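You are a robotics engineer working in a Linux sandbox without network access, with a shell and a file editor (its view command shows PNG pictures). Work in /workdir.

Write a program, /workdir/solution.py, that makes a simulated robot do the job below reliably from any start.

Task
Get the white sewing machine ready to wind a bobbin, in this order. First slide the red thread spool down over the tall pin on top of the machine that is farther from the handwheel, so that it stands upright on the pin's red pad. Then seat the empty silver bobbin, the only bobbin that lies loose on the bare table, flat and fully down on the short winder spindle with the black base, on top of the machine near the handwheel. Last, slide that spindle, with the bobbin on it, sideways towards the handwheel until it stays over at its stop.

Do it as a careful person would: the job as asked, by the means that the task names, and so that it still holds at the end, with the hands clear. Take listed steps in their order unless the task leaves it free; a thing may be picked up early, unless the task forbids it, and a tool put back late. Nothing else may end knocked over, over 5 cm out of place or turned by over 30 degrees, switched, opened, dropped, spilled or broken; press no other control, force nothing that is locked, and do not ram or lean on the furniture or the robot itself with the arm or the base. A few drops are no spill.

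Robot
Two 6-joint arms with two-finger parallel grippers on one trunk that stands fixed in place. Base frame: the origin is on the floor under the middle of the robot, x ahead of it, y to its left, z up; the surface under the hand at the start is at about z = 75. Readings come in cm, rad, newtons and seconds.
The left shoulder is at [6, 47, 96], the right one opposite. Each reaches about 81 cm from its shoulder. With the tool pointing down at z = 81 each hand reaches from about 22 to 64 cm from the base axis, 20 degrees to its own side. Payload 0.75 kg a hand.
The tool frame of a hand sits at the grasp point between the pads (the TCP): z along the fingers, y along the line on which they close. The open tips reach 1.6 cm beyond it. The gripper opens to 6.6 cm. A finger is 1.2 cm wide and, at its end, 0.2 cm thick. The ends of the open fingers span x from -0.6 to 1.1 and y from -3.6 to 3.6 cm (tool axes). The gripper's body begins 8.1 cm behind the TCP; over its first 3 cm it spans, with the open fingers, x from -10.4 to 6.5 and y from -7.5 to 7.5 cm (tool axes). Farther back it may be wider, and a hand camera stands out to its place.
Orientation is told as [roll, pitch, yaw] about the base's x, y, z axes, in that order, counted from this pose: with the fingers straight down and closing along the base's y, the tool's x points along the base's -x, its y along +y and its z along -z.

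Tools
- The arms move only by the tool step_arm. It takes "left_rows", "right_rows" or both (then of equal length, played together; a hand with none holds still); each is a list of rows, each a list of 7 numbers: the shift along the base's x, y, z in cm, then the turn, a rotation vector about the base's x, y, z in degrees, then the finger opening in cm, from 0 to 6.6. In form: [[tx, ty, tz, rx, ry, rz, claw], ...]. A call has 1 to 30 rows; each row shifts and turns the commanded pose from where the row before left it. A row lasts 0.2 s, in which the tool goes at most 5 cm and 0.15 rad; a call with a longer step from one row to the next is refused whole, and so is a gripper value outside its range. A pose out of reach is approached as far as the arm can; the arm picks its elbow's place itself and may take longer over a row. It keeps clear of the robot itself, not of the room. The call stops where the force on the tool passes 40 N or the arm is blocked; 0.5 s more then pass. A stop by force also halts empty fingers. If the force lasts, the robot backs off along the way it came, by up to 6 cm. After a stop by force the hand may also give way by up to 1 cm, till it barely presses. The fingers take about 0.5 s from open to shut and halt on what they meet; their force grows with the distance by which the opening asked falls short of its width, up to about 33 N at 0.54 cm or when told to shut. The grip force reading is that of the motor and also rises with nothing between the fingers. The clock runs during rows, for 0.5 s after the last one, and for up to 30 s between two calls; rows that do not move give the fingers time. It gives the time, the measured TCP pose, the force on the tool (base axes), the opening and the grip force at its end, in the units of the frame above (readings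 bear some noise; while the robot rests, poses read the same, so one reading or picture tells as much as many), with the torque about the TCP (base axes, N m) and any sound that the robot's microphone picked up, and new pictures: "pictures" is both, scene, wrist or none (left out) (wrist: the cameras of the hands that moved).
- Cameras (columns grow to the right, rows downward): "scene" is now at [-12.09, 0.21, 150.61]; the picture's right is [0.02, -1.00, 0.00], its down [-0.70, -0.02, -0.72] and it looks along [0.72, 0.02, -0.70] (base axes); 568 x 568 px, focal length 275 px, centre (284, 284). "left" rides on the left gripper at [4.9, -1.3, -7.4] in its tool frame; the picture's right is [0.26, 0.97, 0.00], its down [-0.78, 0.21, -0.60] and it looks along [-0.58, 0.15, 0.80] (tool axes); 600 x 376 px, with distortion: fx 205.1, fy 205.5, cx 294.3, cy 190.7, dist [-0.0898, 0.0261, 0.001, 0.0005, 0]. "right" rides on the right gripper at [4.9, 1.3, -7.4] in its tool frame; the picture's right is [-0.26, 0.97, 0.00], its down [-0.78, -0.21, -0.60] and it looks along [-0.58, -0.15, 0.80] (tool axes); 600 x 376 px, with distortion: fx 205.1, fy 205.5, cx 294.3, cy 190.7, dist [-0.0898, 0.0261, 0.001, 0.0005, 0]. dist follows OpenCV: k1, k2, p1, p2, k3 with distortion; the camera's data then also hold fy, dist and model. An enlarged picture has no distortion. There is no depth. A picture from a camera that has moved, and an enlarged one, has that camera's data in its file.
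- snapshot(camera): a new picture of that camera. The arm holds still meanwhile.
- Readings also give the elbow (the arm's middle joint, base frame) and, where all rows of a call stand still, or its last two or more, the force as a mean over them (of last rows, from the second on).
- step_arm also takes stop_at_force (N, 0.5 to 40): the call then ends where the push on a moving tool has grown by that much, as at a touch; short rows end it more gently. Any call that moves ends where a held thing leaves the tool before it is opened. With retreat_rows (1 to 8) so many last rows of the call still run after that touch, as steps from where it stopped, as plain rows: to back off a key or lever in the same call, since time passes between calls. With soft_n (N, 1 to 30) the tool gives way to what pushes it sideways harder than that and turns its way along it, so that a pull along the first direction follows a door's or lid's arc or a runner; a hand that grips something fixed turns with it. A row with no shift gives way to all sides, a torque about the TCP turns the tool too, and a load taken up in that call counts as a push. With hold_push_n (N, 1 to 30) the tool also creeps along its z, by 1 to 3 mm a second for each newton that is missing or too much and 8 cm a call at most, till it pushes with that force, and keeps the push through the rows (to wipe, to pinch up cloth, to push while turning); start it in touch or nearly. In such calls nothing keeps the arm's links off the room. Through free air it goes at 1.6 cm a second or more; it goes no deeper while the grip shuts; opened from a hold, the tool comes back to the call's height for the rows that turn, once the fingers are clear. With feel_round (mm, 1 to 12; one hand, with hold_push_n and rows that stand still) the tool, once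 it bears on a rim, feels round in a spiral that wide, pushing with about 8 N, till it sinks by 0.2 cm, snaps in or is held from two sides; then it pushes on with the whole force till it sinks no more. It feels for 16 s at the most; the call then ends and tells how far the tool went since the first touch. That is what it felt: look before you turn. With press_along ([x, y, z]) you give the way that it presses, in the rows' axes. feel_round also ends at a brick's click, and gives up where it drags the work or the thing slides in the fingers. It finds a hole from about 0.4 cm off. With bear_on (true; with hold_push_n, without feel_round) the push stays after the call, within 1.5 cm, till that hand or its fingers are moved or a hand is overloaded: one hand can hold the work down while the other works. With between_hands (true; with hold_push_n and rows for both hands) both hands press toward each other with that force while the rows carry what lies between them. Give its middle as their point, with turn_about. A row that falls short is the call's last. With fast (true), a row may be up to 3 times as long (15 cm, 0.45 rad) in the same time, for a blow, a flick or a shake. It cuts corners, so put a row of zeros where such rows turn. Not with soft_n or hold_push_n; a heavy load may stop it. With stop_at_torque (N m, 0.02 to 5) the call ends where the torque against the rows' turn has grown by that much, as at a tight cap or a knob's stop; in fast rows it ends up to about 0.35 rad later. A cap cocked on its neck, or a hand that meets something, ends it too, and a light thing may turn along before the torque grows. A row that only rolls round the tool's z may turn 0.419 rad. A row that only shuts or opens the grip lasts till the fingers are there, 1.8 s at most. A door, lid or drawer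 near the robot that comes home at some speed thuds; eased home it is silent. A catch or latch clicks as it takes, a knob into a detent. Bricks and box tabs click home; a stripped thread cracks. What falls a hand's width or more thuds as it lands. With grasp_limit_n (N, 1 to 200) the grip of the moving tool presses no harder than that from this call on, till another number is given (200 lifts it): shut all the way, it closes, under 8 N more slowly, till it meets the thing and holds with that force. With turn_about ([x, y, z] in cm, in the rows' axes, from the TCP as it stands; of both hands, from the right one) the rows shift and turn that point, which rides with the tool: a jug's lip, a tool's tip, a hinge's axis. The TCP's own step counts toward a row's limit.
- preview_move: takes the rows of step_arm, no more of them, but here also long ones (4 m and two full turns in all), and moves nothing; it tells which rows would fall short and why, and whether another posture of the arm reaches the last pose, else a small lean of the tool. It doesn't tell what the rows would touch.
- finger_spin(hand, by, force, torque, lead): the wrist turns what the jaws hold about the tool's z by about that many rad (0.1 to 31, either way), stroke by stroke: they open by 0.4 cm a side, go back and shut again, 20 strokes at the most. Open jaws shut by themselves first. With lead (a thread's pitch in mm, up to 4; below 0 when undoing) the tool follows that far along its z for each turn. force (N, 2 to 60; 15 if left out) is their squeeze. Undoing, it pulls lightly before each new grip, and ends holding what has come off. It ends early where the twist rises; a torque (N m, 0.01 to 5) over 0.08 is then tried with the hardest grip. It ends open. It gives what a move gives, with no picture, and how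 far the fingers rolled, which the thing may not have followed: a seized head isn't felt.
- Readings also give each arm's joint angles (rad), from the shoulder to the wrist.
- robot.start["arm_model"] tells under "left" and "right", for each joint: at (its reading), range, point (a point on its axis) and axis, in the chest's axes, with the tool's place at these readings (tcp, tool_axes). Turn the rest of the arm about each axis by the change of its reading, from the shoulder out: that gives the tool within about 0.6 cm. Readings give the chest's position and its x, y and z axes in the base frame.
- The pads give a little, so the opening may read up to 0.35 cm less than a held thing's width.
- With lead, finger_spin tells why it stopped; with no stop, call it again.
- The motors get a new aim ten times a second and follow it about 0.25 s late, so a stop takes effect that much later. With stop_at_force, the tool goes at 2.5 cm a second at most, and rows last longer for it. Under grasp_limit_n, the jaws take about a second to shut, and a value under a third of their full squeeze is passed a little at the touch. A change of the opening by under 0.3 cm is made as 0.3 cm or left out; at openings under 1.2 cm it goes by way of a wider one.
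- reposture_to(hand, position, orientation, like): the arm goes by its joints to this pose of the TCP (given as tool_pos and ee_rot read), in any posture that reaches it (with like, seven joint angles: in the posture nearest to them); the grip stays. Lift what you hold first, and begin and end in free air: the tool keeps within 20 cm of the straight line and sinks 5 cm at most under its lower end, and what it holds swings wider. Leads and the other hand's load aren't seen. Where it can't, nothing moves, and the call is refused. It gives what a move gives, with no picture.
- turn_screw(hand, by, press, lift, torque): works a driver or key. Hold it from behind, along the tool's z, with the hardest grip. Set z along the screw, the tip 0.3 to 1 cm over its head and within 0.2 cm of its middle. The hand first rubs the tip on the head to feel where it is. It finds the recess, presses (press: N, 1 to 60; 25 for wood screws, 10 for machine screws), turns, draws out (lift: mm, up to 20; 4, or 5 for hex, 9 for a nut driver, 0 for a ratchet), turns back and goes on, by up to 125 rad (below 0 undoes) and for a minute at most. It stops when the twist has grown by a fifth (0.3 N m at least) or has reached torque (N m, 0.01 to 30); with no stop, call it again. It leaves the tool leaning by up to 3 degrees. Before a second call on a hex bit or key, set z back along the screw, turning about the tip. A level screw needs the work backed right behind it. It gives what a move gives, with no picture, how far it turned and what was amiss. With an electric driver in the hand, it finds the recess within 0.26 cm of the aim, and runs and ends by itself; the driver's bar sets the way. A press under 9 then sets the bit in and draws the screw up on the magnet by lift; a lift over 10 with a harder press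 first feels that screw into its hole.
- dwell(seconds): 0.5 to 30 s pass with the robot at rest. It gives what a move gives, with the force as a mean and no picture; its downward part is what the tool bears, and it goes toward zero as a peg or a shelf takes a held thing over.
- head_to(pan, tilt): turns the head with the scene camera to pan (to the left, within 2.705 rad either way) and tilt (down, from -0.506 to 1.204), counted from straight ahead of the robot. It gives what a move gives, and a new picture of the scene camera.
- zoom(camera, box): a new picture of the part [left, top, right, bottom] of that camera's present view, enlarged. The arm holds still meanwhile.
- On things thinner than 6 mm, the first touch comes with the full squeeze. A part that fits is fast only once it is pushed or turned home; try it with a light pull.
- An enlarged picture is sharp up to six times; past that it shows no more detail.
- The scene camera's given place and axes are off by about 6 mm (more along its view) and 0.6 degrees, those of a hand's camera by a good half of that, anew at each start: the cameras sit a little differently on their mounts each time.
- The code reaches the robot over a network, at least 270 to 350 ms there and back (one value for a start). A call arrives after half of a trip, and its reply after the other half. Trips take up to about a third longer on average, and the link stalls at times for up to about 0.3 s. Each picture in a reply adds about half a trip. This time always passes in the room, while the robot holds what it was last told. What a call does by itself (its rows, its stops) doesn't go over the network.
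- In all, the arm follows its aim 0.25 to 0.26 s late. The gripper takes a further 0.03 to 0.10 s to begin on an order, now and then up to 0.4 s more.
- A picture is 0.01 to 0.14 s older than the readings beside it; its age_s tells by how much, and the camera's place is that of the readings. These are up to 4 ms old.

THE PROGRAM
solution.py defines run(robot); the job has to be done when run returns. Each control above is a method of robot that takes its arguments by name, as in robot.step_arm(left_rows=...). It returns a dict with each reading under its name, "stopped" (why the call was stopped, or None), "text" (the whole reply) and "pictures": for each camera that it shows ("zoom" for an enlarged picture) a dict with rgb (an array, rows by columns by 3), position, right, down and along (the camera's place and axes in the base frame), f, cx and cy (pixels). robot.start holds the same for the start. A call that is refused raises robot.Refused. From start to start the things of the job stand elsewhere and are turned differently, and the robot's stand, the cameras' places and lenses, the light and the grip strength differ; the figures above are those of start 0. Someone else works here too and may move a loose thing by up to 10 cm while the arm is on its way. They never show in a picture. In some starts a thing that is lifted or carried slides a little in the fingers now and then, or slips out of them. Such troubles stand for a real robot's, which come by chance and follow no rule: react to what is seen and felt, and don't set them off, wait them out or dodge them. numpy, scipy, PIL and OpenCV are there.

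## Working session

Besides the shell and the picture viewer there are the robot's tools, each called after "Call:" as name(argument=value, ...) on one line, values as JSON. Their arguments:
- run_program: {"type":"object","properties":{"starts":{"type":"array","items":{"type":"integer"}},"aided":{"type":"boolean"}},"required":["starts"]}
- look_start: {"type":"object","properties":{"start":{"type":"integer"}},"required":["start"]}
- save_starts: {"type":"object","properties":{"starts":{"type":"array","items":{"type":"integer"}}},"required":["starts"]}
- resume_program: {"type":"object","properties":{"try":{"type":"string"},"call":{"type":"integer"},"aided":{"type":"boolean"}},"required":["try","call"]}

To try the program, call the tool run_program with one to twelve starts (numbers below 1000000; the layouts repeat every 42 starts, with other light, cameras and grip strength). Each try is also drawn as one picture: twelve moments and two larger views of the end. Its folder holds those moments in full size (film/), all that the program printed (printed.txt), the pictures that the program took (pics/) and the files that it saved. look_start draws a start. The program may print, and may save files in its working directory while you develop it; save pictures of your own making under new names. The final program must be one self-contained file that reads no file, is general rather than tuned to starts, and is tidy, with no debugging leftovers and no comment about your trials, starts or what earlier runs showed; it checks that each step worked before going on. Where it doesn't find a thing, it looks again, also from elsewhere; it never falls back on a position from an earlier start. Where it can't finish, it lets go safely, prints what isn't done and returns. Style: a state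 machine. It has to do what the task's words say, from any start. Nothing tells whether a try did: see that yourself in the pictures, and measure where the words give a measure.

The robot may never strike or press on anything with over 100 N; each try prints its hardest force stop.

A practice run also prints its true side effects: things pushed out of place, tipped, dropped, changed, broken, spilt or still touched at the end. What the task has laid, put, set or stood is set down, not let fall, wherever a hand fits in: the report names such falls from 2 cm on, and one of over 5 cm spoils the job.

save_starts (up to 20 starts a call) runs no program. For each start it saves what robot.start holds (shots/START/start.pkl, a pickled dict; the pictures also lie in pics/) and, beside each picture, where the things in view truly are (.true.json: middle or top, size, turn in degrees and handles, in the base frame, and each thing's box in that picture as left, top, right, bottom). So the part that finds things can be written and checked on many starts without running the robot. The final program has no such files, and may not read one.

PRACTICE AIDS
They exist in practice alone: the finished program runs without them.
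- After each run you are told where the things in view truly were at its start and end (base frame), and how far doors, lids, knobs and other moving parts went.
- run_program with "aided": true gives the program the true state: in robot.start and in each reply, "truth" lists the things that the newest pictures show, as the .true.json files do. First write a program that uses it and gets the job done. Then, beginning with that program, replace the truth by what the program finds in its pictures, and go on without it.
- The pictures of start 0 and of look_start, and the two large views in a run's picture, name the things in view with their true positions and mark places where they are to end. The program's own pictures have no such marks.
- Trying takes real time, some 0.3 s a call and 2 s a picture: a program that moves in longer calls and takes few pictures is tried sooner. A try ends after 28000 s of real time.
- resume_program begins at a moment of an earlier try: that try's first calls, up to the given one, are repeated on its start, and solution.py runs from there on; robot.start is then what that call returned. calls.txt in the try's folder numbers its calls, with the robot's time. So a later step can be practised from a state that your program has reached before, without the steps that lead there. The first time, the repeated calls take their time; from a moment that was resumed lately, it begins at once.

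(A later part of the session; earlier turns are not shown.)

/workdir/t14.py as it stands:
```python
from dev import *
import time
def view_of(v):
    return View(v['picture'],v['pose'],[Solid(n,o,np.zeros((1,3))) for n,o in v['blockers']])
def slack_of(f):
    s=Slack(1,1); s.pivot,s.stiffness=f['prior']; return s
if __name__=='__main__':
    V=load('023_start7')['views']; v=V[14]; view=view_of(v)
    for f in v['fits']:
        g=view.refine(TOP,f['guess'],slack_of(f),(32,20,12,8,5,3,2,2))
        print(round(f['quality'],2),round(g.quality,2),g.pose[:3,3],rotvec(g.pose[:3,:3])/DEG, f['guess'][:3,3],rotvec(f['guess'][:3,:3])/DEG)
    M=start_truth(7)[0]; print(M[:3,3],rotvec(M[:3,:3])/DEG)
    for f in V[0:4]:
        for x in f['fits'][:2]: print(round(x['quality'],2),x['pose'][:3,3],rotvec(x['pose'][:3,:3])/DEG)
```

```bash
cd /workdir && cat src/40_robot.py src/55_search.py src/99_debug.py
```

```text
# ---------------------------------------------------------------- the robot

class Setback(Exception):
    """A step didn't work out; the job looks again and goes on from what it finds."""


class Halt(Setback):
    """An arm stopped short of where it was sent."""


HAND_DOWN = np.diag([-1.0, 1.0, -1.0])
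WRIST_TO_TOOL = np.array([[0.0, 0, 1], [0, 1, 0], [-1, 0, 0]])
UPPER_ARM, ELBOW_OFFSET, FOREARM, HAND_LENGTH = 30.0, 6.0, 30.0, 20.0
# The wrist is kept bent to one side, since rows can't lead it through its straight position.
JOINT_LOW = np.array([-3.05, -1.815, 0.035, -3.05, 0.2, -3.05])
JOINT_HIGH = np.array([3.05, 1.222, 3.107, 3.05, 2.199, 3.05])
# Base, shoulder and elbow: the torque (N cm) at which they start to move, and their lag for each N cm.
JOINT_FRICTION = np.array([40.0, 280.0, 150.0])
JOINT_GIVE = np.array([4.7e-5, 6.5e-5, 3.5e-5])
WIDE_OPEN = 6.6

# Cross-sections of a finger: z, its span in x, and its span in y beyond half the opening.
FINGER = ((1.6, (-0.095, 0.9), (0.0, 0.175)), (-2.0, (-1.356, 1.603), (0.347, 1.791)),
          (-4.0, (-2.7, 2.9), (0.5, 2.7)), (-7.2, (-2.7, 2.9), (0.5, 2.7)))
FINGER_CORNERS = {side: np.array([[x, side * y, z] for z, xs, ys in FINGER for x in xs for y in ys]) for side in (1, -1)}
FINGER_SOLIDS = [(side, Solid.hull(corners[part], 0.5))
                 for side, corners in FINGER_CORNERS.items() for part in (slice(0, 8), slice(4, 16))]
PALM = [Solid.box((-2.5, 3.1), (-7.9, 7.9), (-10.4, -6.8)), Solid.box((-11.4, 0), (-2.6, 2.6), (-14.4, -9.6)),
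        Solid.box((-4, 3.8), (-4.2, 4.2), (-23, -10))]
LENS_CASE = Solid.box((-1.1, 1.1), (-1.1, 1.1), (-1.1, 1.1), 1.0)
FOREARM_SOLID = Solid.box((-3, FOREARM), (-4, 4), (-3.5, 3.5), 3.0)
TRUNK = [Solid.box((-40, 18.3), (-62, 62), (79.5, 83.5), 3.0),
         *(Solid.post(6, y, 83.5, 100, 9, sides=8) for y in (47, -47))]


def tool_axes(pitch, azimuth):
    """The fingers point `pitch` below the horizon, towards `azimuth`, and close horizontally."""
    return rot(azimuth * Z) @ rot((pitch - np.pi / 2) * Y) @ HAND_DOWN


def fingers(gap):
    return [solid.at(frame(side * gap / 2 * Y)) for side, solid in FINGER_SOLIDS]


class Fingertip:
    """The silhouette of a finger's end, an edge like Ring and Flanks."""
    cue, tag = 'dark', 'finger'

    def __init__(self, side, gap):
        self.corners = FINGER_CORNERS[side][:8] + side * gap / 2 * Y

    def trace(self, eye):
        rays = self.corners - eye
        rim = self.corners[ConvexHull(rays[:, :2] / rays[:, 2:]).vertices]
        points, tangents = [], []
        for a, b in zip(rim, np.roll(rim, 1, axis=0)):
            if max(a[2], b[2]) > 0:
                for t in np.linspace(0.08, 0.92, 4 + int(3 * np.linalg.norm(b - a))):
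                    points.append(a + t * (b - a))
                    tangents.append(unit(b - a))
        points = np.array(points)
        return points, np.array(tangents), unit(self.corners.mean(0) - points)


def zoom_on(robot, camera, lens, pose, points):
    """An enlarged picture of the points, or None if they are out of the camera's view."""
    local = carry(inverse(pose), points)
    local = local[local[:, 2] > 0.5 * np.linalg.norm(local, axis=1)]
    if not len(local):
        return None
    flat = local[:, :2] / local[:, 2:]
    k1, k2 = lens.get('dist', (0, 0))[:2]
    r2 = (flat ** 2).sum(1, keepdims=True)
    size = np.array(lens['rgb'].shape[1::-1], float)
    pixels = (lens['f'] * flat * (1 + k1 * r2 + k2 * r2 ** 2) + [lens['cx'], lens['cy']]).clip(0, size)
    low, high = pixels.min(0), pixels.max(0)
    if (high - low).min() < 1:
        return None
    span = size * max(((high - low) / size).max(), 1 / 6)
    corner = ((low + high - span) / 2).clip(0, size - span)
    return robot.zoom(camera=camera, box=[*corner.tolist(), *(corner + span).tolist()])['pictures']['zoom']


class Head:
    def __init__(self, robot):
        self.robot, self.lens = robot, robot.start['pictures']['scene']

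    def turn(self, pan, tilt):
        reply = self.robot.head_to(pan=float(np.clip(pan, -2.7, 2.7)), tilt=float(np.clip(tilt, -0.5, 1.2)))
        self.lens = reply['pictures']['scene']
        return self.lens

    def look(self, centre, radius, blockers=()):
        """An enlarged view round a place; the head turns to it if need be."""
        pose = camera_pose(self.lens)
        local = carry(inverse(pose), ball(centre, radius))
        if (self.lens['f'] * abs(local[:, :2]) > self.lens['cx'] * local[:, 2:]).any():
            sight = unit(centre - pose[:3, 3])
            pose = camera_pose(self.turn(heading(sight), -np.arcsin(sight[2])))
        picture = zoom_on(self.robot, 'scene', self.lens, pose, ball(centre, radius))
        return picture and View(picture, camera_pose(picture), blockers)


class Arm:
    """One arm with its hand and camera. Its poses are the read ones, turned by the twist that pictures reveal."""

    def __init__(self, robot, side):
        self.robot, self.side = robot, side
        self.sign = 1 if side == 'right' else -1
        self.shoulder = np.array([6.0, -47.0 * self.sign, 96.0])
        self.twist = frame()
        self.take(robot.start)
        self.aim, self.claw, self.heard = self.reading, min(self.gap, WIDE_OPEN), ''
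        self.lens = robot.start['pictures'][side]
        self.mount = inverse(self.pose) @ camera_pose(self.lens)
        self.case = LENS_CASE.at(frame([5.36, 1.42 * self.sign, -8.04]))
        self.calibrated = False

    def take(self, reply):
        def reading(name):
            return reply[f'{self.side}_{name}']
        self.place = np.array(reading('tool_pos'), float)
        self.reading = frame(self.place, Rotation.from_euler('xyz', reading('ee_rot')).as_matrix() @ HAND_DOWN)
        self.joints = np.delete(reading('joint angles'), 2)
        self.gap = reading('finger_gap')
        self.force = np.array(reply.get(f'{self.side}_mean force', reading('force')), float)

    @property
    def pose(self):
        return self.reading @ self.twist

    def is_holding(self):
        return self.claw == 0 and self.gap > 0.6

    # ---- kinematics

    def links(self, q):
        """The poses of the forearm and of the hand, as it would be read, at these joint angles."""
        upper = rot(self.sign * q[0] * Z) @ rot(q[1] * Y)
        forearm = frame(self.shoulder + upper @ [ELBOW_OFFSET, 0, UPPER_ARM], upper @ rot((q[2] - np.pi / 2) * Y))
        wrist = Rotation.from_euler('XYX', q[3:] * [self.sign, 1, self.sign]).as_matrix()
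        return forearm, forearm @ frame(FOREARM * X, wrist @ WRIST_TO_TOOL) @ frame(HAND_LENGTH * Z)

    def solve(self, reading):
        """The joint angles that give a reading; None if it is too far off."""
        axes = reading[:3, :3]
        wrist = reading[:3, 3] - HAND_LENGTH * axes[:, 2] - self.shoulder
        upper, reach = np.hypot(UPPER_ARM, ELBOW_OFFSET), np.linalg.norm(wrist)
        if not 5 < reach < upper + FOREARM:
            return None
        rise = np.arcsin(wrist[2] / reach) + np.arccos((upper ** 2 + reach ** 2 - FOREARM ** 2) / (2 * upper * reach))
        dip = np.pi - rise - np.arccos((upper ** 2 + FOREARM ** 2 - reach ** 2) / (2 * upper * FOREARM))
        shoulder = np.pi / 2 - rise - np.arctan2(ELBOW_OFFSET, UPPER_ARM)
        m = (rot(heading(wrist) * Z) @ rot(dip * Y)).T @ axes @ WRIST_TO_TOOL.T
        return np.array([self.sign * heading(wrist), shoulder, np.pi / 2 + dip - shoulder,
                         self.sign * np.arctan2(m[1, 0], -m[2, 0]), np.arccos(m[0, 0].clip(-1, 1)),
                         self.sign * np.arctan2(m[0, 1], m[0, 2])])

    def rates(self, q, point=(0, 0, 0)):
        """How a point of the hand shifts, and how the hand turns, with each joint."""
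        hand, moves = self.links(q)[1], [self.links(q + 1e-4 * joint)[1] for joint in np.eye(6)]
        return (np.column_stack([carry(move - hand, point) for move in moves]) / 1e-4,
                np.column_stack([rotvec(move[:3, :3] @ hand[:3, :3].T) for move in moves]) / 1e-4)

    def slack(self):
        """How far base, shoulder and elbow trail their commands because they stick, or bear on something."""
        return -JOINT_GIVE * (self.force @ self.rates(self.joints, -HAND_LENGTH * Z)[0][:, :3])

    def commanded(self):
        q = self.solve(self.aim)
        return self.joints if q is None else q

    def posture(self, pose):
        return self.solve(pose @ self.twist.T)

    def hand_at(self, q):
        return self.links(q)[1] @ self.twist

    def solids(self, q, gap, load=()):
        forearm, hand = self.links(q)
        return placed([*fingers(gap), *PALM, self.case, *load], hand @ self.twist) + [FOREARM_SOLID.at(forearm)]

    def resting(self, pitch=60 * DEG):
        """Joint angles with the hand high up by the shoulder, out of the head's way."""
        return self.solve(frame(self.shoulder + [22, -4 * self.sign, 24], tool_axes(pitch, 0)))

    # ---- moving

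    def play(self, aims, rest=4):
        """Lead the commanded pose through these poses, one a row, and then keep still for some rows."""
        rows = [[*(b - a)[:3, 3].tolist(), *(rotvec(b[:3, :3] @ a[:3, :3].T) / DEG).tolist(), self.claw]
                for a, b in itertools.pairwise([self.aim, *aims])] + [[0.0] * 6 + [self.claw]] * rest
        for k in range(0, len(rows), 30):
            reply = self.robot.step_arm(**{f'{self.side}_rows': rows[k:k + 30]})
            self.take(reply)
            self.heard += str(reply.get('heard', ''))
            trouble = reply['stopped'] or next((key for key in reply if 'out of reach' in key), None)
            if trouble:
                self.aim = self.reading
                raise Halt(f'the {self.side} arm was held up: {trouble}')
        self.aim = [self.aim, *aims][-1]

    def set_claw(self, opening):
        self.claw = float(opening)
        self.play([], 3)

    def swing_through(self, postures):
        """Go by the joints, through free air."""
        q, aims = self.commanded(), []
        for goal in postures:
            probes = [self.links(p)[1] for p in np.linspace(q, goal, 13)]
            rows = max(abs(goal - q).max() / 0.13,
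                       *(12 * max(np.linalg.norm((b - a)[:3, 3]) / 3.5, np.linalg.norm(rotvec(b[:3, :3] @ a[:3, :3].T)) / 0.12)
                         for a, b in itertools.pairwise(probes)))
            steps = np.convolve(np.ones(1 + int(rows)), np.ones(3))
            aims += [self.links(q + t * (goal - q))[1] for t in np.cumsum(steps) / steps.sum()]
            q = goal
        self.play(aims)
        if abs(self.joints - q).max() > 0.3:
            raise Setback(f'the {self.side} arm came to another posture')

    def glide(self, goal, pace=1.0):
        """Go straight towards a pose, `pace` cm a row, taking up the slack of each joint that has to move."""
        start, reading = self.pose, self.reading
        shift, turn = goal[:3, 3] - self.place, rotvec(goal[:3, :3] @ start[:3, :3].T)
        count = 1 + int(max(np.linalg.norm(shift), 25 * np.linalg.norm(turn)) / pace)
        q, aims, play = self.posture(start), [], JOINT_GIVE * JOINT_FRICTION
        first = slack = self.slack().clip(-play, play)
        for t in np.arange(1, count + 1) / count:
            ahead = self.posture(shifted(turned(start, t * turn, self.place), t * shift))
            if ahead is None or abs(ahead - q).max() > 1.0:
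                raise Setback(f'the {self.side} arm can\'t go that way')
            slack, q = (slack + 5 * (ahead - q)[:3]).clip(-play, play), ahead
            pose = self.links(q + np.append(slack - first, np.zeros(3)))[1]
            aims.append(frame((self.aim + pose - reading)[:3, 3], pose[:3, :3] @ reading[:3, :3].T @ self.aim[:3, :3]))
        self.play(aims)

    def nudge(self, shift, relax=(0, 0, 0)):
        """Add a small shift to the command, and let off these shares of the slack.

        The shoulder, which sticks the most, is spared at the cost of a slight turn of the hand.
        """
        q = self.commanded()
        shifts, turns = self.rates(q)
        ease = np.linalg.inv(np.diag([1, 60, 1, 3, 1, 1]) + 2 * turns.T @ turns)
        step = ease @ shifts.T @ np.linalg.solve(shifts @ ease @ shifts.T, shift)
        step[:3] -= self.slack() * relax
        self.play([self.links(q + share * step)[1] for share in (0.5, 1)], 2)

    def settle(self, goal, across=0.1, upright=0.15, pace=1.0, tries=6):
        """Glide to a pose and correct until the readings agree with it; whether they do."""
        for _ in range(tries):
            if self.is_at(goal, across, upright):
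                break
            self.glide(goal, pace)
        return self.is_at(goal, across, upright)

    def is_at(self, goal, across, upright):
        miss = goal[:3, 3] - self.place
        turn = np.linalg.norm(rotvec(goal[:3, :3] @ self.pose[:3, :3].T))
        return np.hypot(*miss[:2]) < across and abs(miss[2]) < upright and turn < 0.01 + across / 10

    # ---- seeing

    def look(self, points, blockers=()):
        pose = self.pose @ self.mount
        picture = zoom_on(self.robot, self.side, self.lens, pose, points)
        return picture and View(picture, pose, [*placed(fingers(self.gap), self.pose), *blockers])

    def calibrate(self):
        """Find where the camera really sits, from where it sees the fingertips; whether that worked."""
        tips = Shape([Fingertip(side, self.gap) for side in (1, -1)], [], enough=55)
        picture = zoom_on(self.robot, self.side, self.lens, self.mount,
                          np.vstack([ball([0.4, side * self.gap / 2, 0.6], 1.8) for side in (1, -1)]))
        view = View(picture, self.mount)
        guesses = [frame(depth * self.mount[:3, 2]) for depth in np.linspace(-1.2, 1.2, 9)]
        fit = view.matches(tips, guesses, Slack(1 * DEG, 0.5, view.eye), 0.1 * view.focal, self.mount[:3, 2])[0]
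        if fit.quality > 0.6:
            self.mount, self.calibrated = inverse(fit.pose) @ self.mount, True
        return self.calibrated

    def untwist(self, turn):
        """Pictures showed that the hand is turned by this rotation vector from where it was thought to be."""
        self.twist = frame(axes=rot(self.reading[:3, :3].T @ turn)) @ self.twist


# ---------------------------------------------------------------- finding things in pictures

GOOD = 0.5
CELL = 10.0


def machine_guesses(picture):
    """Poses of the machine that would explain two red spots at the height of its top, the likeliest first."""
    view = View(picture, camera_pose(picture))
    grid = np.stack(np.meshgrid(np.arange(20, 90, 0.25), np.arange(-90, 90, 0.25), PAD_HEIGHT), -1)[:, :, 0]
    redness = tones(view.sample(view.project(grid)))[..., 0]
    spots = cv2.GaussianBlur(redness, (0, 0), 3) - cv2.GaussianBlur(redness, (0, 0), 7)
    peaks = (spots == cv2.dilate(spots, np.ones((11, 11)))) & (spots > 0.04)
    pairs = [(min(s, t), frame(a, rot((heading(a - b) - np.pi / 2) * Z)))
             for (s, a), (t, b) in itertools.permutations(zip(spots[peaks], grid[peaks]), 2)
             if abs(np.linalg.norm(a - b) + PINS[1]) < 0.8]
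    pairs.sort(key=lambda pair: -pair[0])
    return [pose for _, pose in pairs if pose[:2, 0] @ pose[:2, 3] > 0]


def machine_in(view, guess, doubt, turn, pivot=None):
    """The fit of the machine's top in a view, for a guess that is `doubt` cm and `turn` rad off at the most."""
    middle = carry(guess, TOP_MIDDLE)
    depth = doubt / np.linalg.norm(middle - view.eye)
    guesses = [turned(pose, yaw * Z, middle) for yaw in (-turn, 0, turn) for pose in
               view.variants(TOP, guess, np.linspace(-depth, depth, 7), (-turn, -turn / 2, 0, turn / 2, turn))]
    reach = view.span(doubt, middle) + turn * view.focal
    return view.matches(TOP, guesses, Slack(turn, doubt, pivot), reach, tries=6, pulls=(8, 32))[0]


def on_post_in(view, item, machine):
    """The item's offset from its seat if the view shows it on its post, else None."""
    slides = (0, WINDER_TRAVEL / 2, WINDER_TRAVEL) if item is EMPTY_BOBBIN else (0,)
    slack = Slack(2 * DEG, [0.04, 0.2, 0.3], axes=machine[:3, :3])
    fit = max((view.refine(item.shape, item.on_post(machine, (0, -slid, height)), slack, 5)
               for slid in slides for height in np.arange(0, 1.3, 0.3)), key=lambda fit: fit.quality)
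    return item.offset(machine, fit.pose) if is_item(view, item, fit, True) else None


def is_item(view, item, fit, on_post=False):
    """Whether a fit shows that very item: red thread on the spool, a hole in a loose bobbin."""
    if fit.quality < GOOD:
        return False
    if item is EMPTY_BOBBIN:
        return on_post or fit.support.get('hole', 1) > 0.3
    axis = carry(fit.pose, np.linspace(-1.5 * Z, 1.5 * Z, 9))
    skin = axis + item.radius * unit(np.cross(np.cross(fit.pose[:3, 2], view.eye - axis), fit.pose[:3, 2]))
    skin = skin[view.shows(skin)]
    red, green, blue = np.median(view.sample(view.project(skin)), axis=0) + 4 if len(skin) else (1, 1, 1)
    return red > 1.6 * max(green, blue) and green < 1.5 * blue


def stances(item, spot, fallen):
    """The ways in which the item may rest on a spot."""
    lying = [frame(spot + item.radius * Z, rot(level(a) * np.pi / 2)) for a in np.arange(12) * np.pi / 12]
    return [frame(spot + item.half * Z)] + (lying if fallen else [])


def resting_fits(view, shape, item, spots, fallen):
    """The best fit of a thing that rests near each of the spots, the best of all first."""
    slack = Slack(np.array([1.2, 1.2, 15]) * DEG, [1.5, 1.5, 0.6])
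    fits = [view.matches(shape, stances(item, spot, fallen), slack, view.span(0.7 * CELL, spot), Z)[0] for spot in spots]
    return sorted(fits, key=lambda fit: -fit.quality)


def patch(centre):
    """Spots that together cover a square round a place."""
    return centre + CELL * np.array([(i, j, 0) for i in (-1, 0, 1) for j in (-1, 0, 1)])


def at_rest(pose):
    """The small turn that makes a thing at this pose stand exactly upright, or lie exactly level."""
    axis = pose[:3, 2]
    return swing(axis, np.sign(axis[2]) * Z if abs(axis[2]) > 0.7 else unit(axis * [1, 1, 0]))


def clutter(view, spot):
    """How much the table's colour varies round a spot."""
    points = spot + np.array(list(itertools.product(*[np.linspace(-4, 4, 17)] * 2, [0])))
    return tones(view.sample(view.project(points[:, None]))).std(0).sum()


# ---- dev only
import pickle, traceback
np.set_printoptions(precision=2, suppress=True, linewidth=200)
_LOG, _FITS = [], []
class _Spy:
    def __init__(s, robot): s.robot, s.start, s.Refused, s.calls, s.last = robot, robot.start, robot.Refused, 0, robot.start
    def __getattr__(s, name):
        def call(**kw):
            try: r = getattr(s.robot, name)(**kw); s.calls += 1
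            except s.Refused as e:
                print('   ! refused', name, e); _LOG.append(('refused ' + name, kw, {})); raise
            if 'left_tool_pos' in r: s.last = r
            known = ('left_', 'right_', 'chest', 'head pan', 'time_s', 'text', 'pictures', 'stopped', 'truth', 'left joints allow', 'right joints allow', 'stops so far')
            extra = {k: v for k, v in r.items() if not k.startswith(known)}
            if extra and name not in ('preview_move', 'zoom', 'snapshot'): print('   !', s.calls, name, str(extra)[:200])
            _LOG.append((name, kw, {k: v for k, v in r.items() if k != 'pictures'}))
            return r
        return call
_init = View.__init__
def _view_init(s, picture, pose, blockers=()):
    _init(s, picture, pose, blockers); s.n = len(_FITS)
    _FITS.append(dict(call=len(_LOG), picture=picture, pose=pose, blockers=[(b.normals, b.offsets) for b in blockers], fits=[]))
View.__init__ = _view_init
_refine = View.refine
def _view_refine(s, shape, pose, prior, *a, **k):
    fit = _refine(s, shape, pose, prior, *a, **k)
    _FITS[s.n]['fits'].append(dict(guess=pose, pose=fit.pose, quality=fit.quality, support=fit.support, pixels=s.trace(shape, fit.pose)[1].astype(np.float32), prior=(prior.pivot, prior.stiffness)))
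    return fit
View.refine = _view_refine
def _truth(job, names=None):
    r = job.head.robot.snapshot(camera='scene'); th = r.get('truth') or job.head.robot.start.get('truth') or []
    pin = [t for t in job.head.robot.start.get('truth', []) if t['name'] == 'left spool pin']
    if not pin: return None
    M = frame(pin[0]['top'], rot(Z * (pin[0]['yaw'] + 90) * DEG))
    for t in th:
        if t['name'] == {'red spool': 'thread spool', 'bobbin': 'empty bobbin'}[job.item.name]:
            return (carry(inverse(M), t['centre']) - job.item.seat - job.item.half * Z).round(1), t['tilt']
_EVENTS = []
def _wrap(name):
    f = getattr(Job, name)
    def g(s, *a, **k):
        _EVENTS.append((len(_LOG), len(_FITS), name, s.item and s.item.name))
        return f(s, *a, **k)
    g.__name__ = name
    setattr(Job, name, g)
for _n in 'survey inspect find approach grasp carry thread lower release slide set_down recover'.split():
    if hasattr(Job, _n): _wrap(_n)
_FEET = []
_foot = Job.foot
def foot(s):
    f = _foot(s); a = s.arm
    u = level(heading(s.hand[:3, 2])); A = np.array([u, np.cross(Z, u), Z]); ax = (a.pose @ s.hold)[:3, 2]
    _FEET.append((len(_LOG), _EVENTS[-1][2], s.item.name, A @ f, (A @ ax)[:2] * np.sign(ax[2]) / DEG, A @ (a.reading - a.aim)[:3, 3], A @ a.force, a.slack() * 1e3, s.hold))
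    return f
Job.foot = foot
_run = run
def run(robot):
    try: _run(_Spy(robot))
    except SystemExit: pass
    except BaseException: print(traceback.format_exc()[-700:])
    finally: print(' '.join(f'{e[2][:4]}{e[0]}' for e in _EVENTS)[-420:]); pickle.dump(dict(log=_LOG, views=_FITS, events=_EVENTS, feet=_FEET), open('log.pkl', 'wb'))
```

```bash
cd /workdir && cat src/50_planning.py; cat t19.py; cat t13.py; cat ed.py dev.py; ls exp
```

```text
# ---------------------------------------------------------------- planning

PITCHES = np.array([12, 16, 20, 24, 28, 32, 36, 41, 46, 52, 60, 70, 80, 90, 105]) * DEG
SPINS = np.arange(36) * 10 * DEG
LOWEST_CORNER = np.array([0.9, 0.0, 1.6])
HOVER, LOOSE, AIR, CAMERA_DROP = 2.0, 0.9, 3.5, 4.9

# Floors may be come close to; from obstacles the hand should keep its distance; shunned poses have failed before.
Room = namedtuple('Room', 'floors obstacles shunned')
Move = namedtuple('Move', 'cost hand joints')
Plan = namedtuple('Plan', 'cost arm pick')


def hold_for(item, pitch, grip):
    """The pose of an upright thing in the tool frame, for a pitch of the tool and a grip."""
    axes = tool_axes(pitch, 0).T
    return frame(LOWEST_CORNER + axes @ [-grip[0], 0, item.half - grip[1]], axes)


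def backed(hand, back, up=0.0):
    return shifted(hand, up * Z - back * hand[:3, 2])


def lookout(item, hand):
    """The hand raised over the post, and drawn back until its camera sees the seat past the held thing."""
    height, back = item.post_length + item.lookout, -level(heading(hand[:3, 2]))
    below_fingers = (height + item.half + 1.5) * -hand[2, 0]
    return shifted(hand, height * Z + back * max(0, below_fingers - CAMERA_DROP) / (back @ hand[:3, 0]))


def reaching_path(item, hand):
    """Stations of reaching for a thing, each a pose of the hand and an opening."""
    return [(pose, item.opening) for pose in (backed(hand, 8, 5), backed(hand, 3, 0.6), hand)]


def pick_path(item, hand):
    return [*reaching_path(item, hand), (shifted(hand, 6 * Z), 2 * item.radius)]


def place_path(item, hand):
    """Stations of putting a thing on its post and leaving it there."""
    poses = [lookout(item, hand), shifted(hand, (item.post_length + HOVER) * Z), shifted(hand, item.post_length / 2 * Z)]
    return [(pose, 2 * item.radius) for pose in poses] + leaving_path(item, hand)


def set_down_path(item, hand):
    return [(shifted(hand, 6 * Z), 2 * item.radius), *leaving_path(item, hand)]


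def leaving_path(item, hand):
    return [(pose, 2 * item.radius + LOOSE) for pose in (hand, backed(hand, 3, 1), backed(hand, 6, 4))]


def joint_distance(a, b):
    return np.linalg.norm((a - b) * [1, 1, 1, 0.5, 0.5, 0.3])


def strain(q):
    """How awkward a posture is: near a limit, stretched out, or twisted."""
    margin = np.minimum(q - JOINT_LOW, JOINT_HIGH - q).min()
    if margin < 0.05 or q[2] < 0.4:
        return np.inf
    return 12 * max(0, 0.33 - margin) ** 2 + 10 * max(0, 1.05 - q[2]) ** 2 + 0.04 * (q[3] ** 2 + q[5] ** 2)


def path_joints(arm, poses, near):
    """How strained the arm is along some poses, and its joint angles there."""
    path = list(itertools.takewhile(lambda q: q is not None, map(arm.posture, poses)))
    if len(path) < len(poses) or abs(np.diff(path, axis=0)).max(initial=0) > 1.2:
        return np.inf, None
    return max(map(strain, path)) + (0 if near is None else 0.2 * joint_distance(path[-1], near)), np.array(path)


def crowding(arm, q, gap, room):
    """What a posture costs for coming near things."""
    solids = arm.solids(q, gap)
    space = clearance(solids, room.obstacles, 2.0)
    if space < 0.15 or clearance(solids, room.floors, 0.5) < 0.1:
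        return np.inf
    return 0.6 / space - 0.3


def best_move(arm, hands, path, room, limit=np.inf, near=None):
    """Of some poses of the hand, the one whose path of stations is the easiest."""
    options = []
    for hand in hands:
        poses, gaps = zip(*path(hand))
        cost, joints = path_joints(arm, poses, near)
        cost += 0.7 * sum(np.linalg.norm((hand - old)[:3] * [7, 7, 7, 1]) < 4 for old in room.shunned)
        options.append((cost, hand, joints, gaps))
    best = Move(limit, None, None)
    for cost, hand, joints, gaps in sorted(options, key=lambda option: option[0]):
        if cost >= best.cost:
            break
        worst = 0.0
        for k in np.argsort([arm.links(q)[1][2, 3] for q in joints]):
            worst = max(worst, crowding(arm, joints[k], gaps[k], room))
            if cost + worst >= best.cost:
                break
        else:
            best = Move(cost + worst, hand, joints)
    return best if best.hand is not None else None


def hands_round(pose, hold):
    """All poses of the hand, from above, that have a thing at `pose` in this hold, either end first."""
    ends = (frame(), frame(axes=rot(np.pi * X)))
    hands = [pose @ end @ frame(axes=rot(spin * Z)) @ inverse(hold) for end in ends for spin in SPINS]
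    return [hand for hand in hands if hand[2, 2] < -0.15 and abs(hand[2, 1]) < 0.1]


def holds_for(item):
    """The ways to hold a thing, each with its cost, the best first."""
    options = sorted((6 * (pitch - item.pitch) ** 2 + 0.4 * k, pitch, grip)
                     for pitch in PITCHES for k, grip in enumerate(item.grips))
    return [(cost, hold_for(item, pitch, grip)) for cost, pitch, grip in options]


def plan_transfer(arms, item, start, goal, goal_path, room, goal_room):
    """The easiest arm and pick to take a thing from `start` to `goal`, or None."""
    best = Plan(8.0, None, None)
    for (cost, hold), arm in itertools.product(holds_for(item), arms):
        place = best_move(arm, hands_round(goal, hold), lambda hand: goal_path(item, hand), goal_room, best.cost - cost)
        pick = place and best_move(arm, hands_round(start, hold), lambda hand: pick_path(item, hand), room,
                                   best.cost - cost - place.cost, place.joints[0])
        if pick:
            best = Plan(cost + place.cost + pick.cost, arm, pick)
    return best if best.arm else None


def plan_shove(arms, item, start, shift, room):
    """The easiest arm and pick to move a thing on its post by a short shift, or None."""
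    def path(hand):
        return reaching_path(item, hand) + leaving_path(item, shifted(hand, shift))

    best = Plan(8.0, None, None)
    for (cost, hold), arm in itertools.product(holds_for(item), arms):
        pick = best_move(arm, hands_round(start, hold), path, room, best.cost - cost)
        if pick:
            best = Plan(cost + pick.cost, arm, pick)
    return best if best.arm else None


def plan_look(arms, target, room):
    """An arm, and its joint angles, whose camera looks down on a place; None if there is none."""
    options = []
    for arm in arms:
        out = heading(target - arm.shoulder)
        turns = [tool_axes(pitch * DEG, out + aside * DEG) for pitch in (55, 70, 85) for aside in (-50, -25, 0, 25, 50)]
        hands = [frame(target - axes @ [-2, 0, distance], axes) for axes in turns for distance in (18, 26)]
        move = best_move(arm, hands, lambda hand: [(hand, WIDE_OPEN)], room, 3.0)
        if move:
            options.append((move.cost, arm, move.joints[0]))
    return min(options, key=lambda option: option[0])[1:] if options else None


def waypoints(arm, ends, chance):
    """Postures to pass through: first above the ends and nearer the shoulder, then scattered between them."""
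    for end in ends:
        hand = arm.hand_at(end)
        out = heading(hand[:3, 3] - arm.shoulder)
        for rise, closer, pitch in itertools.product((7, 16, 28), (0, 12), (None, 60 * DEG)):
            via = frame(hand[:3, 3] + rise * Z - closer * level(out), tool_axes(pitch, out) if pitch else hand[:3, :3])
            if arm.posture(via) is not None:
                yield arm.posture(via)
    while True:
        yield ends[0] + chance.uniform() * (ends[1] - ends[0]) + chance.normal(0, [0.3, 0.45, 0.35, 0.3, 0.5, 0.3])


def route(arm, goal, obstacles, load=()):
    """Postures to swing through so as to reach the joint angles `goal` well clear of everything."""
    def space(q):
        return clearance(arm.solids(q, max(arm.claw, arm.gap), load), obstacles, 4.0)

    def is_free(i, j):
        steps = np.linspace(nodes[i], nodes[j], 3 + int(abs(nodes[i] - nodes[j]) @ [14, 14, 12, 5, 6, 3]))
        places = np.array([arm.links(q)[1][:3, 3] for q in steps])
        wanted = np.min([spaces[k] - 0.3 + 0.15 * np.linalg.norm(places - places[end], axis=1)
                         for k, end in ((i, 0), (j, -1))], axis=0).clip(max=AIR)
        return all(space(q) >= least for q, least in zip(steps[1:-1], wanted[1:-1]))

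    nodes, free = [arm.joints, goal], {}
    spaces = [space(q) for q in nodes]
    sides = [arm.hand_at(q)[1, 3] for q in nodes]
    low, high = [18, min(sides) - 15, TABLE + 9], [60, max(sides) + 15, 135]
    vias = waypoints(arm, nodes[:2], np.random.default_rng(0))
    for count in (0, 60, 150, 400):
        for q in itertools.islice(vias, count):
            place = arm.hand_at(q)[:3, 3]
            if (min(*(q - JOINT_LOW), *(JOINT_HIGH - q)) > 0.1 and q[2] > 0.8 and (low < place).all()
                    and (place < high).all() and space(q) >= AIR):
                nodes.append(q)
                spaces.append(AIR)
        lengths = np.array([[0.3 + joint_distance(a, b) for b in nodes] for a in nodes])
        for _ in range(80):
            for edge in free:
                lengths[edge] *= free[edge]
            before = dijkstra(lengths, indices=1, return_predecessors=True)[1]
            path = [0]
            while before[path[-1]] >= 0:
                path.append(before[path[-1]])
            if len(path) == 1:
                break
            for i, j in itertools.pairwise(path):
                if (i, j) not in free:
                    free[i, j] = free[j, i] = is_free(i, j)
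                if not free[i, j]:
                    break
            else:
                return [nodes[k] for k in path[1:]]
    raise Setback(f'no free way for the {arm.side} arm')
from t14 import *
import os
from multiprocessing import Pool
def one(run):
    L=load(run); ev=L['events']; out=[]
    for i,v in enumerate(L['views']):
        st=[e for e in ev if e[1]<=i][-1]
        if st[2]!='grasp' or not v['fits'] or v['fits'][0]['prior'][0] is not None: continue
        item=RED_SPOOL if st[3]=='red spool' else EMPTY_BOBBIN
        view=view_of(v); old=max(v['fits'],key=lambda f:f['quality']); pose=v['fits'][0]['guess']
        first=i==st[1]; doubt=4.5 if first else 0.8
        depth=doubt/np.linalg.norm(pose[:3,3]-view.eye); leans=np.linspace(-1,1,5)*(2+1.5*doubt)*DEG; t=time.time()
        fit=view.matches(item.shape,view.variants(item.shape,pose,np.linspace(-depth,depth,7)/1.5,leans,(-5*DEG,0,5*DEG)),Slack(5*DEG,2.0),view.span(doubt,pose[:3,3]),tries=8,pulls=(8,20))[0]
        out.append((run[4:],i,item.name[:3],first,round(float(old['quality']),2),round(float(fit.quality),2),round(np.linalg.norm(at_rest(old['pose']))/DEG,1),round(np.linalg.norm(at_rest(fit.pose))/DEG,1),round(float(np.linalg.norm((fit.pose-old['pose'])[:3,3])),2),round(time.time()-t,1)))
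    return out
with Pool(2) as p: R=sum(p.map(one,[r for r in sorted(os.listdir('runs')) if r[:3] in ('027','028')]),[])
print(len(R),'time',np.mean([r[-1] for r in R]),max(r[-1] for r in R))
for r in R:
    if abs(r[5]-r[4])>0.05 or r[5]<0.58: print(*r)
import pickle,sys,numpy as np
np.set_printoptions(precision=2,suppress=True,linewidth=200)
o=pickle.load(open(f'runs/{sys.argv[1]}/log.pkl','rb'))['feet']
a,b=(int(sys.argv[2]),int(sys.argv[3])) if len(sys.argv)>2 else (0,1e9)
f=lambda v,p:' '.join(f'{x:{p}}' for x in v)
h=None
for c,st,it,ft,tilt,lag,F,sl,hold in o:
    if a<=c<=b: print(c,st[:3],it[:3],f(ft,'5.2f'),'|',f(tilt,'4.1f'),'| lag',f(lag,'4.1f'),'| F',f(F,'3.0f'),'| sl',f(sl,'3.0f'),'|',0 if h is None else np.degrees(np.arccos(min(1,abs(hold[:3,2]@h[:3,2])))).round(1))
    h=hold
def sub(path, old, new, n=1):
    s=open(path).read()
    assert s.count(old)>=1, (path, old[:60])
    assert n==0 or s.count(old)==n, (path, old[:60], s.count(old))
    open(path,'w').write(s.replace(old,new))
def between(path, a, b, new):
    s=open(path).read(); i=s.index(a); j=s.index(b,i)
    open(path,'w').write(s[:i]+new+s[j:])
G='src/10_geometry.py'; R='src/40_robot.py'; P='src/50_planning.py'; J='src/60_job.py'; V='src/20_vision.py'; S='src/30_shapes.py'; F='src/55_search.py'
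"""dev helpers: load production parts, draw overlays"""
import glob,pickle,sys
from mont import mont
for _f in sorted(glob.glob('/workdir/src/[0-8]*.py')): exec(compile(open(_f).read(),_f,'exec'),globals())
np.set_printoptions(precision=3,suppress=True,linewidth=160)
def overlay(view,items,scale=1,crop=None,gain=1.5,text=''):
    im=np.clip(view.rgb[:,:,::-1]*gain,0,255).astype(np.uint8)
    o=np.zeros(2)
    if crop is not None:
        c=np.array(crop).astype(int); im=im[max(c[1],0):c[3],max(c[0],0):c[2]]; o=np.maximum(c[:2],0)
    im=cv2.resize(im,None,fx=scale,fy=scale,interpolation=cv2.INTER_CUBIC)
    for shape,pose,col in items:
        line,px,n=view.trace(shape,pose)
        for p in px: cv2.circle(im,tuple((((p-o+.5)*scale-.5)*16).astype(int).tolist()),16,col,-1,cv2.LINE_AA,4)
    if text: cv2.putText(im,text,(4,14),0,0.45,(0,255,255),1)
    return im
def load(run): return pickle.load(open(f'/workdir/runs/{run}/log.pkl','rb'))
import json
class Fake:
    class Refused(Exception): pass
    def __init__(s,start): s.start=start
def start_truth(n):
    th=json.load(open(f'/workdir/shots/{n}/pics/000_scene.true.json'))['things']
    pin=[t for t in th if t['name']=='left spool pin'][0]; M=frame(pin['top'],rot(Z*(pin['yaw']+90)*DEG))
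    teal=carry(M,[-9.1,37.8,-27.2])
    sp=[np.array(t['centre']) for t in th if t['name']=='thread spool' and np.linalg.norm(t['centre']-teal)>1]
    bo=[np.array(t['centre']) for t in th if t['name']=='empty bobbin']
    return M,(sp or [None])[0],(bo or [None])[0],teal
def sheet(run,sel=None,cols=4,w=450,out='/workdir/view/a.png',least=0.0,every=False):
    V=load(run)['views']; ims=[]
    for i,v in enumerate(V):
        if sel is not None and i not in sel: continue
        im=np.clip(v['picture']['rgb'][:,:,::-1]*1.5,0,255).astype(np.uint8).copy()
        F=[f for f in v['fits'] if f['quality']>=least]
        if F and not every: F=[max(F,key=lambda f:f['quality'])]
        for f in F:
            for p in f['pixels']: cv2.circle(im,tuple((p*16).astype(int).tolist()),20,(0,255,0),-1,cv2.LINE_AA,4)
        cv2.putText(im,f"{i} c{v['call']} "+' '.join(f"{f['quality']:.2f}" for f in F[:5]),(4,20),0,0.7,(0,255,255),2)
        ims.append(im)
    mont(ims,out,cols,w)
def scatter(panels,out='/workdir/view/a.png',cols=3,w=460,h=360):
    """panels: list of (title, [(x,y),...])"""
    C=[(200,0,0),(0,150,0),(0,0,220),(0,140,220),(160,0,160),(120,120,0),(0,0,0)]; ims=[]
    for title,ser in panels:
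        im=np.full((h,w,3),255,np.uint8); xs=np.concatenate([s[0] for s in ser]); ys=np.concatenate([s[1] for s in ser])
        x0,x1,y0,y1=xs.min(),xs.max()+1e-9,ys.min(),ys.max()+1e-9
        P=lambda x,y:(int(30+(x-x0)/(x1-x0)*(w-50)),int(h-25-(y-y0)/(y1-y0)*(h-55)))
        cv2.line(im,P(x0,0),P(x1,0),(200,200,200)); cv2.line(im,P(0,y0),P(0,y1),(200,200,200))
        for k,(x,y) in enumerate(ser):
            for a,b in zip(x,y): cv2.circle(im,P(a,b),2,C[k%7],-1)
        cv2.putText(im,f'{title} x {x0:.2f}..{x1:.2f} y {y0:.2f}..{y1:.2f}',(5,16),0,0.5,(0,0,0),1); ims.append(im)
    mont(ims,out,cols,w)
e1.py
e2.py
e3.py
e4.py
e5.py
e6.py
e7.py
f1.py
g1.py
g2.py
g3.py
good_025.py
good_027.py
good_028.py
j1.py
j2.py
kin.py
lib.py
vis.py
```

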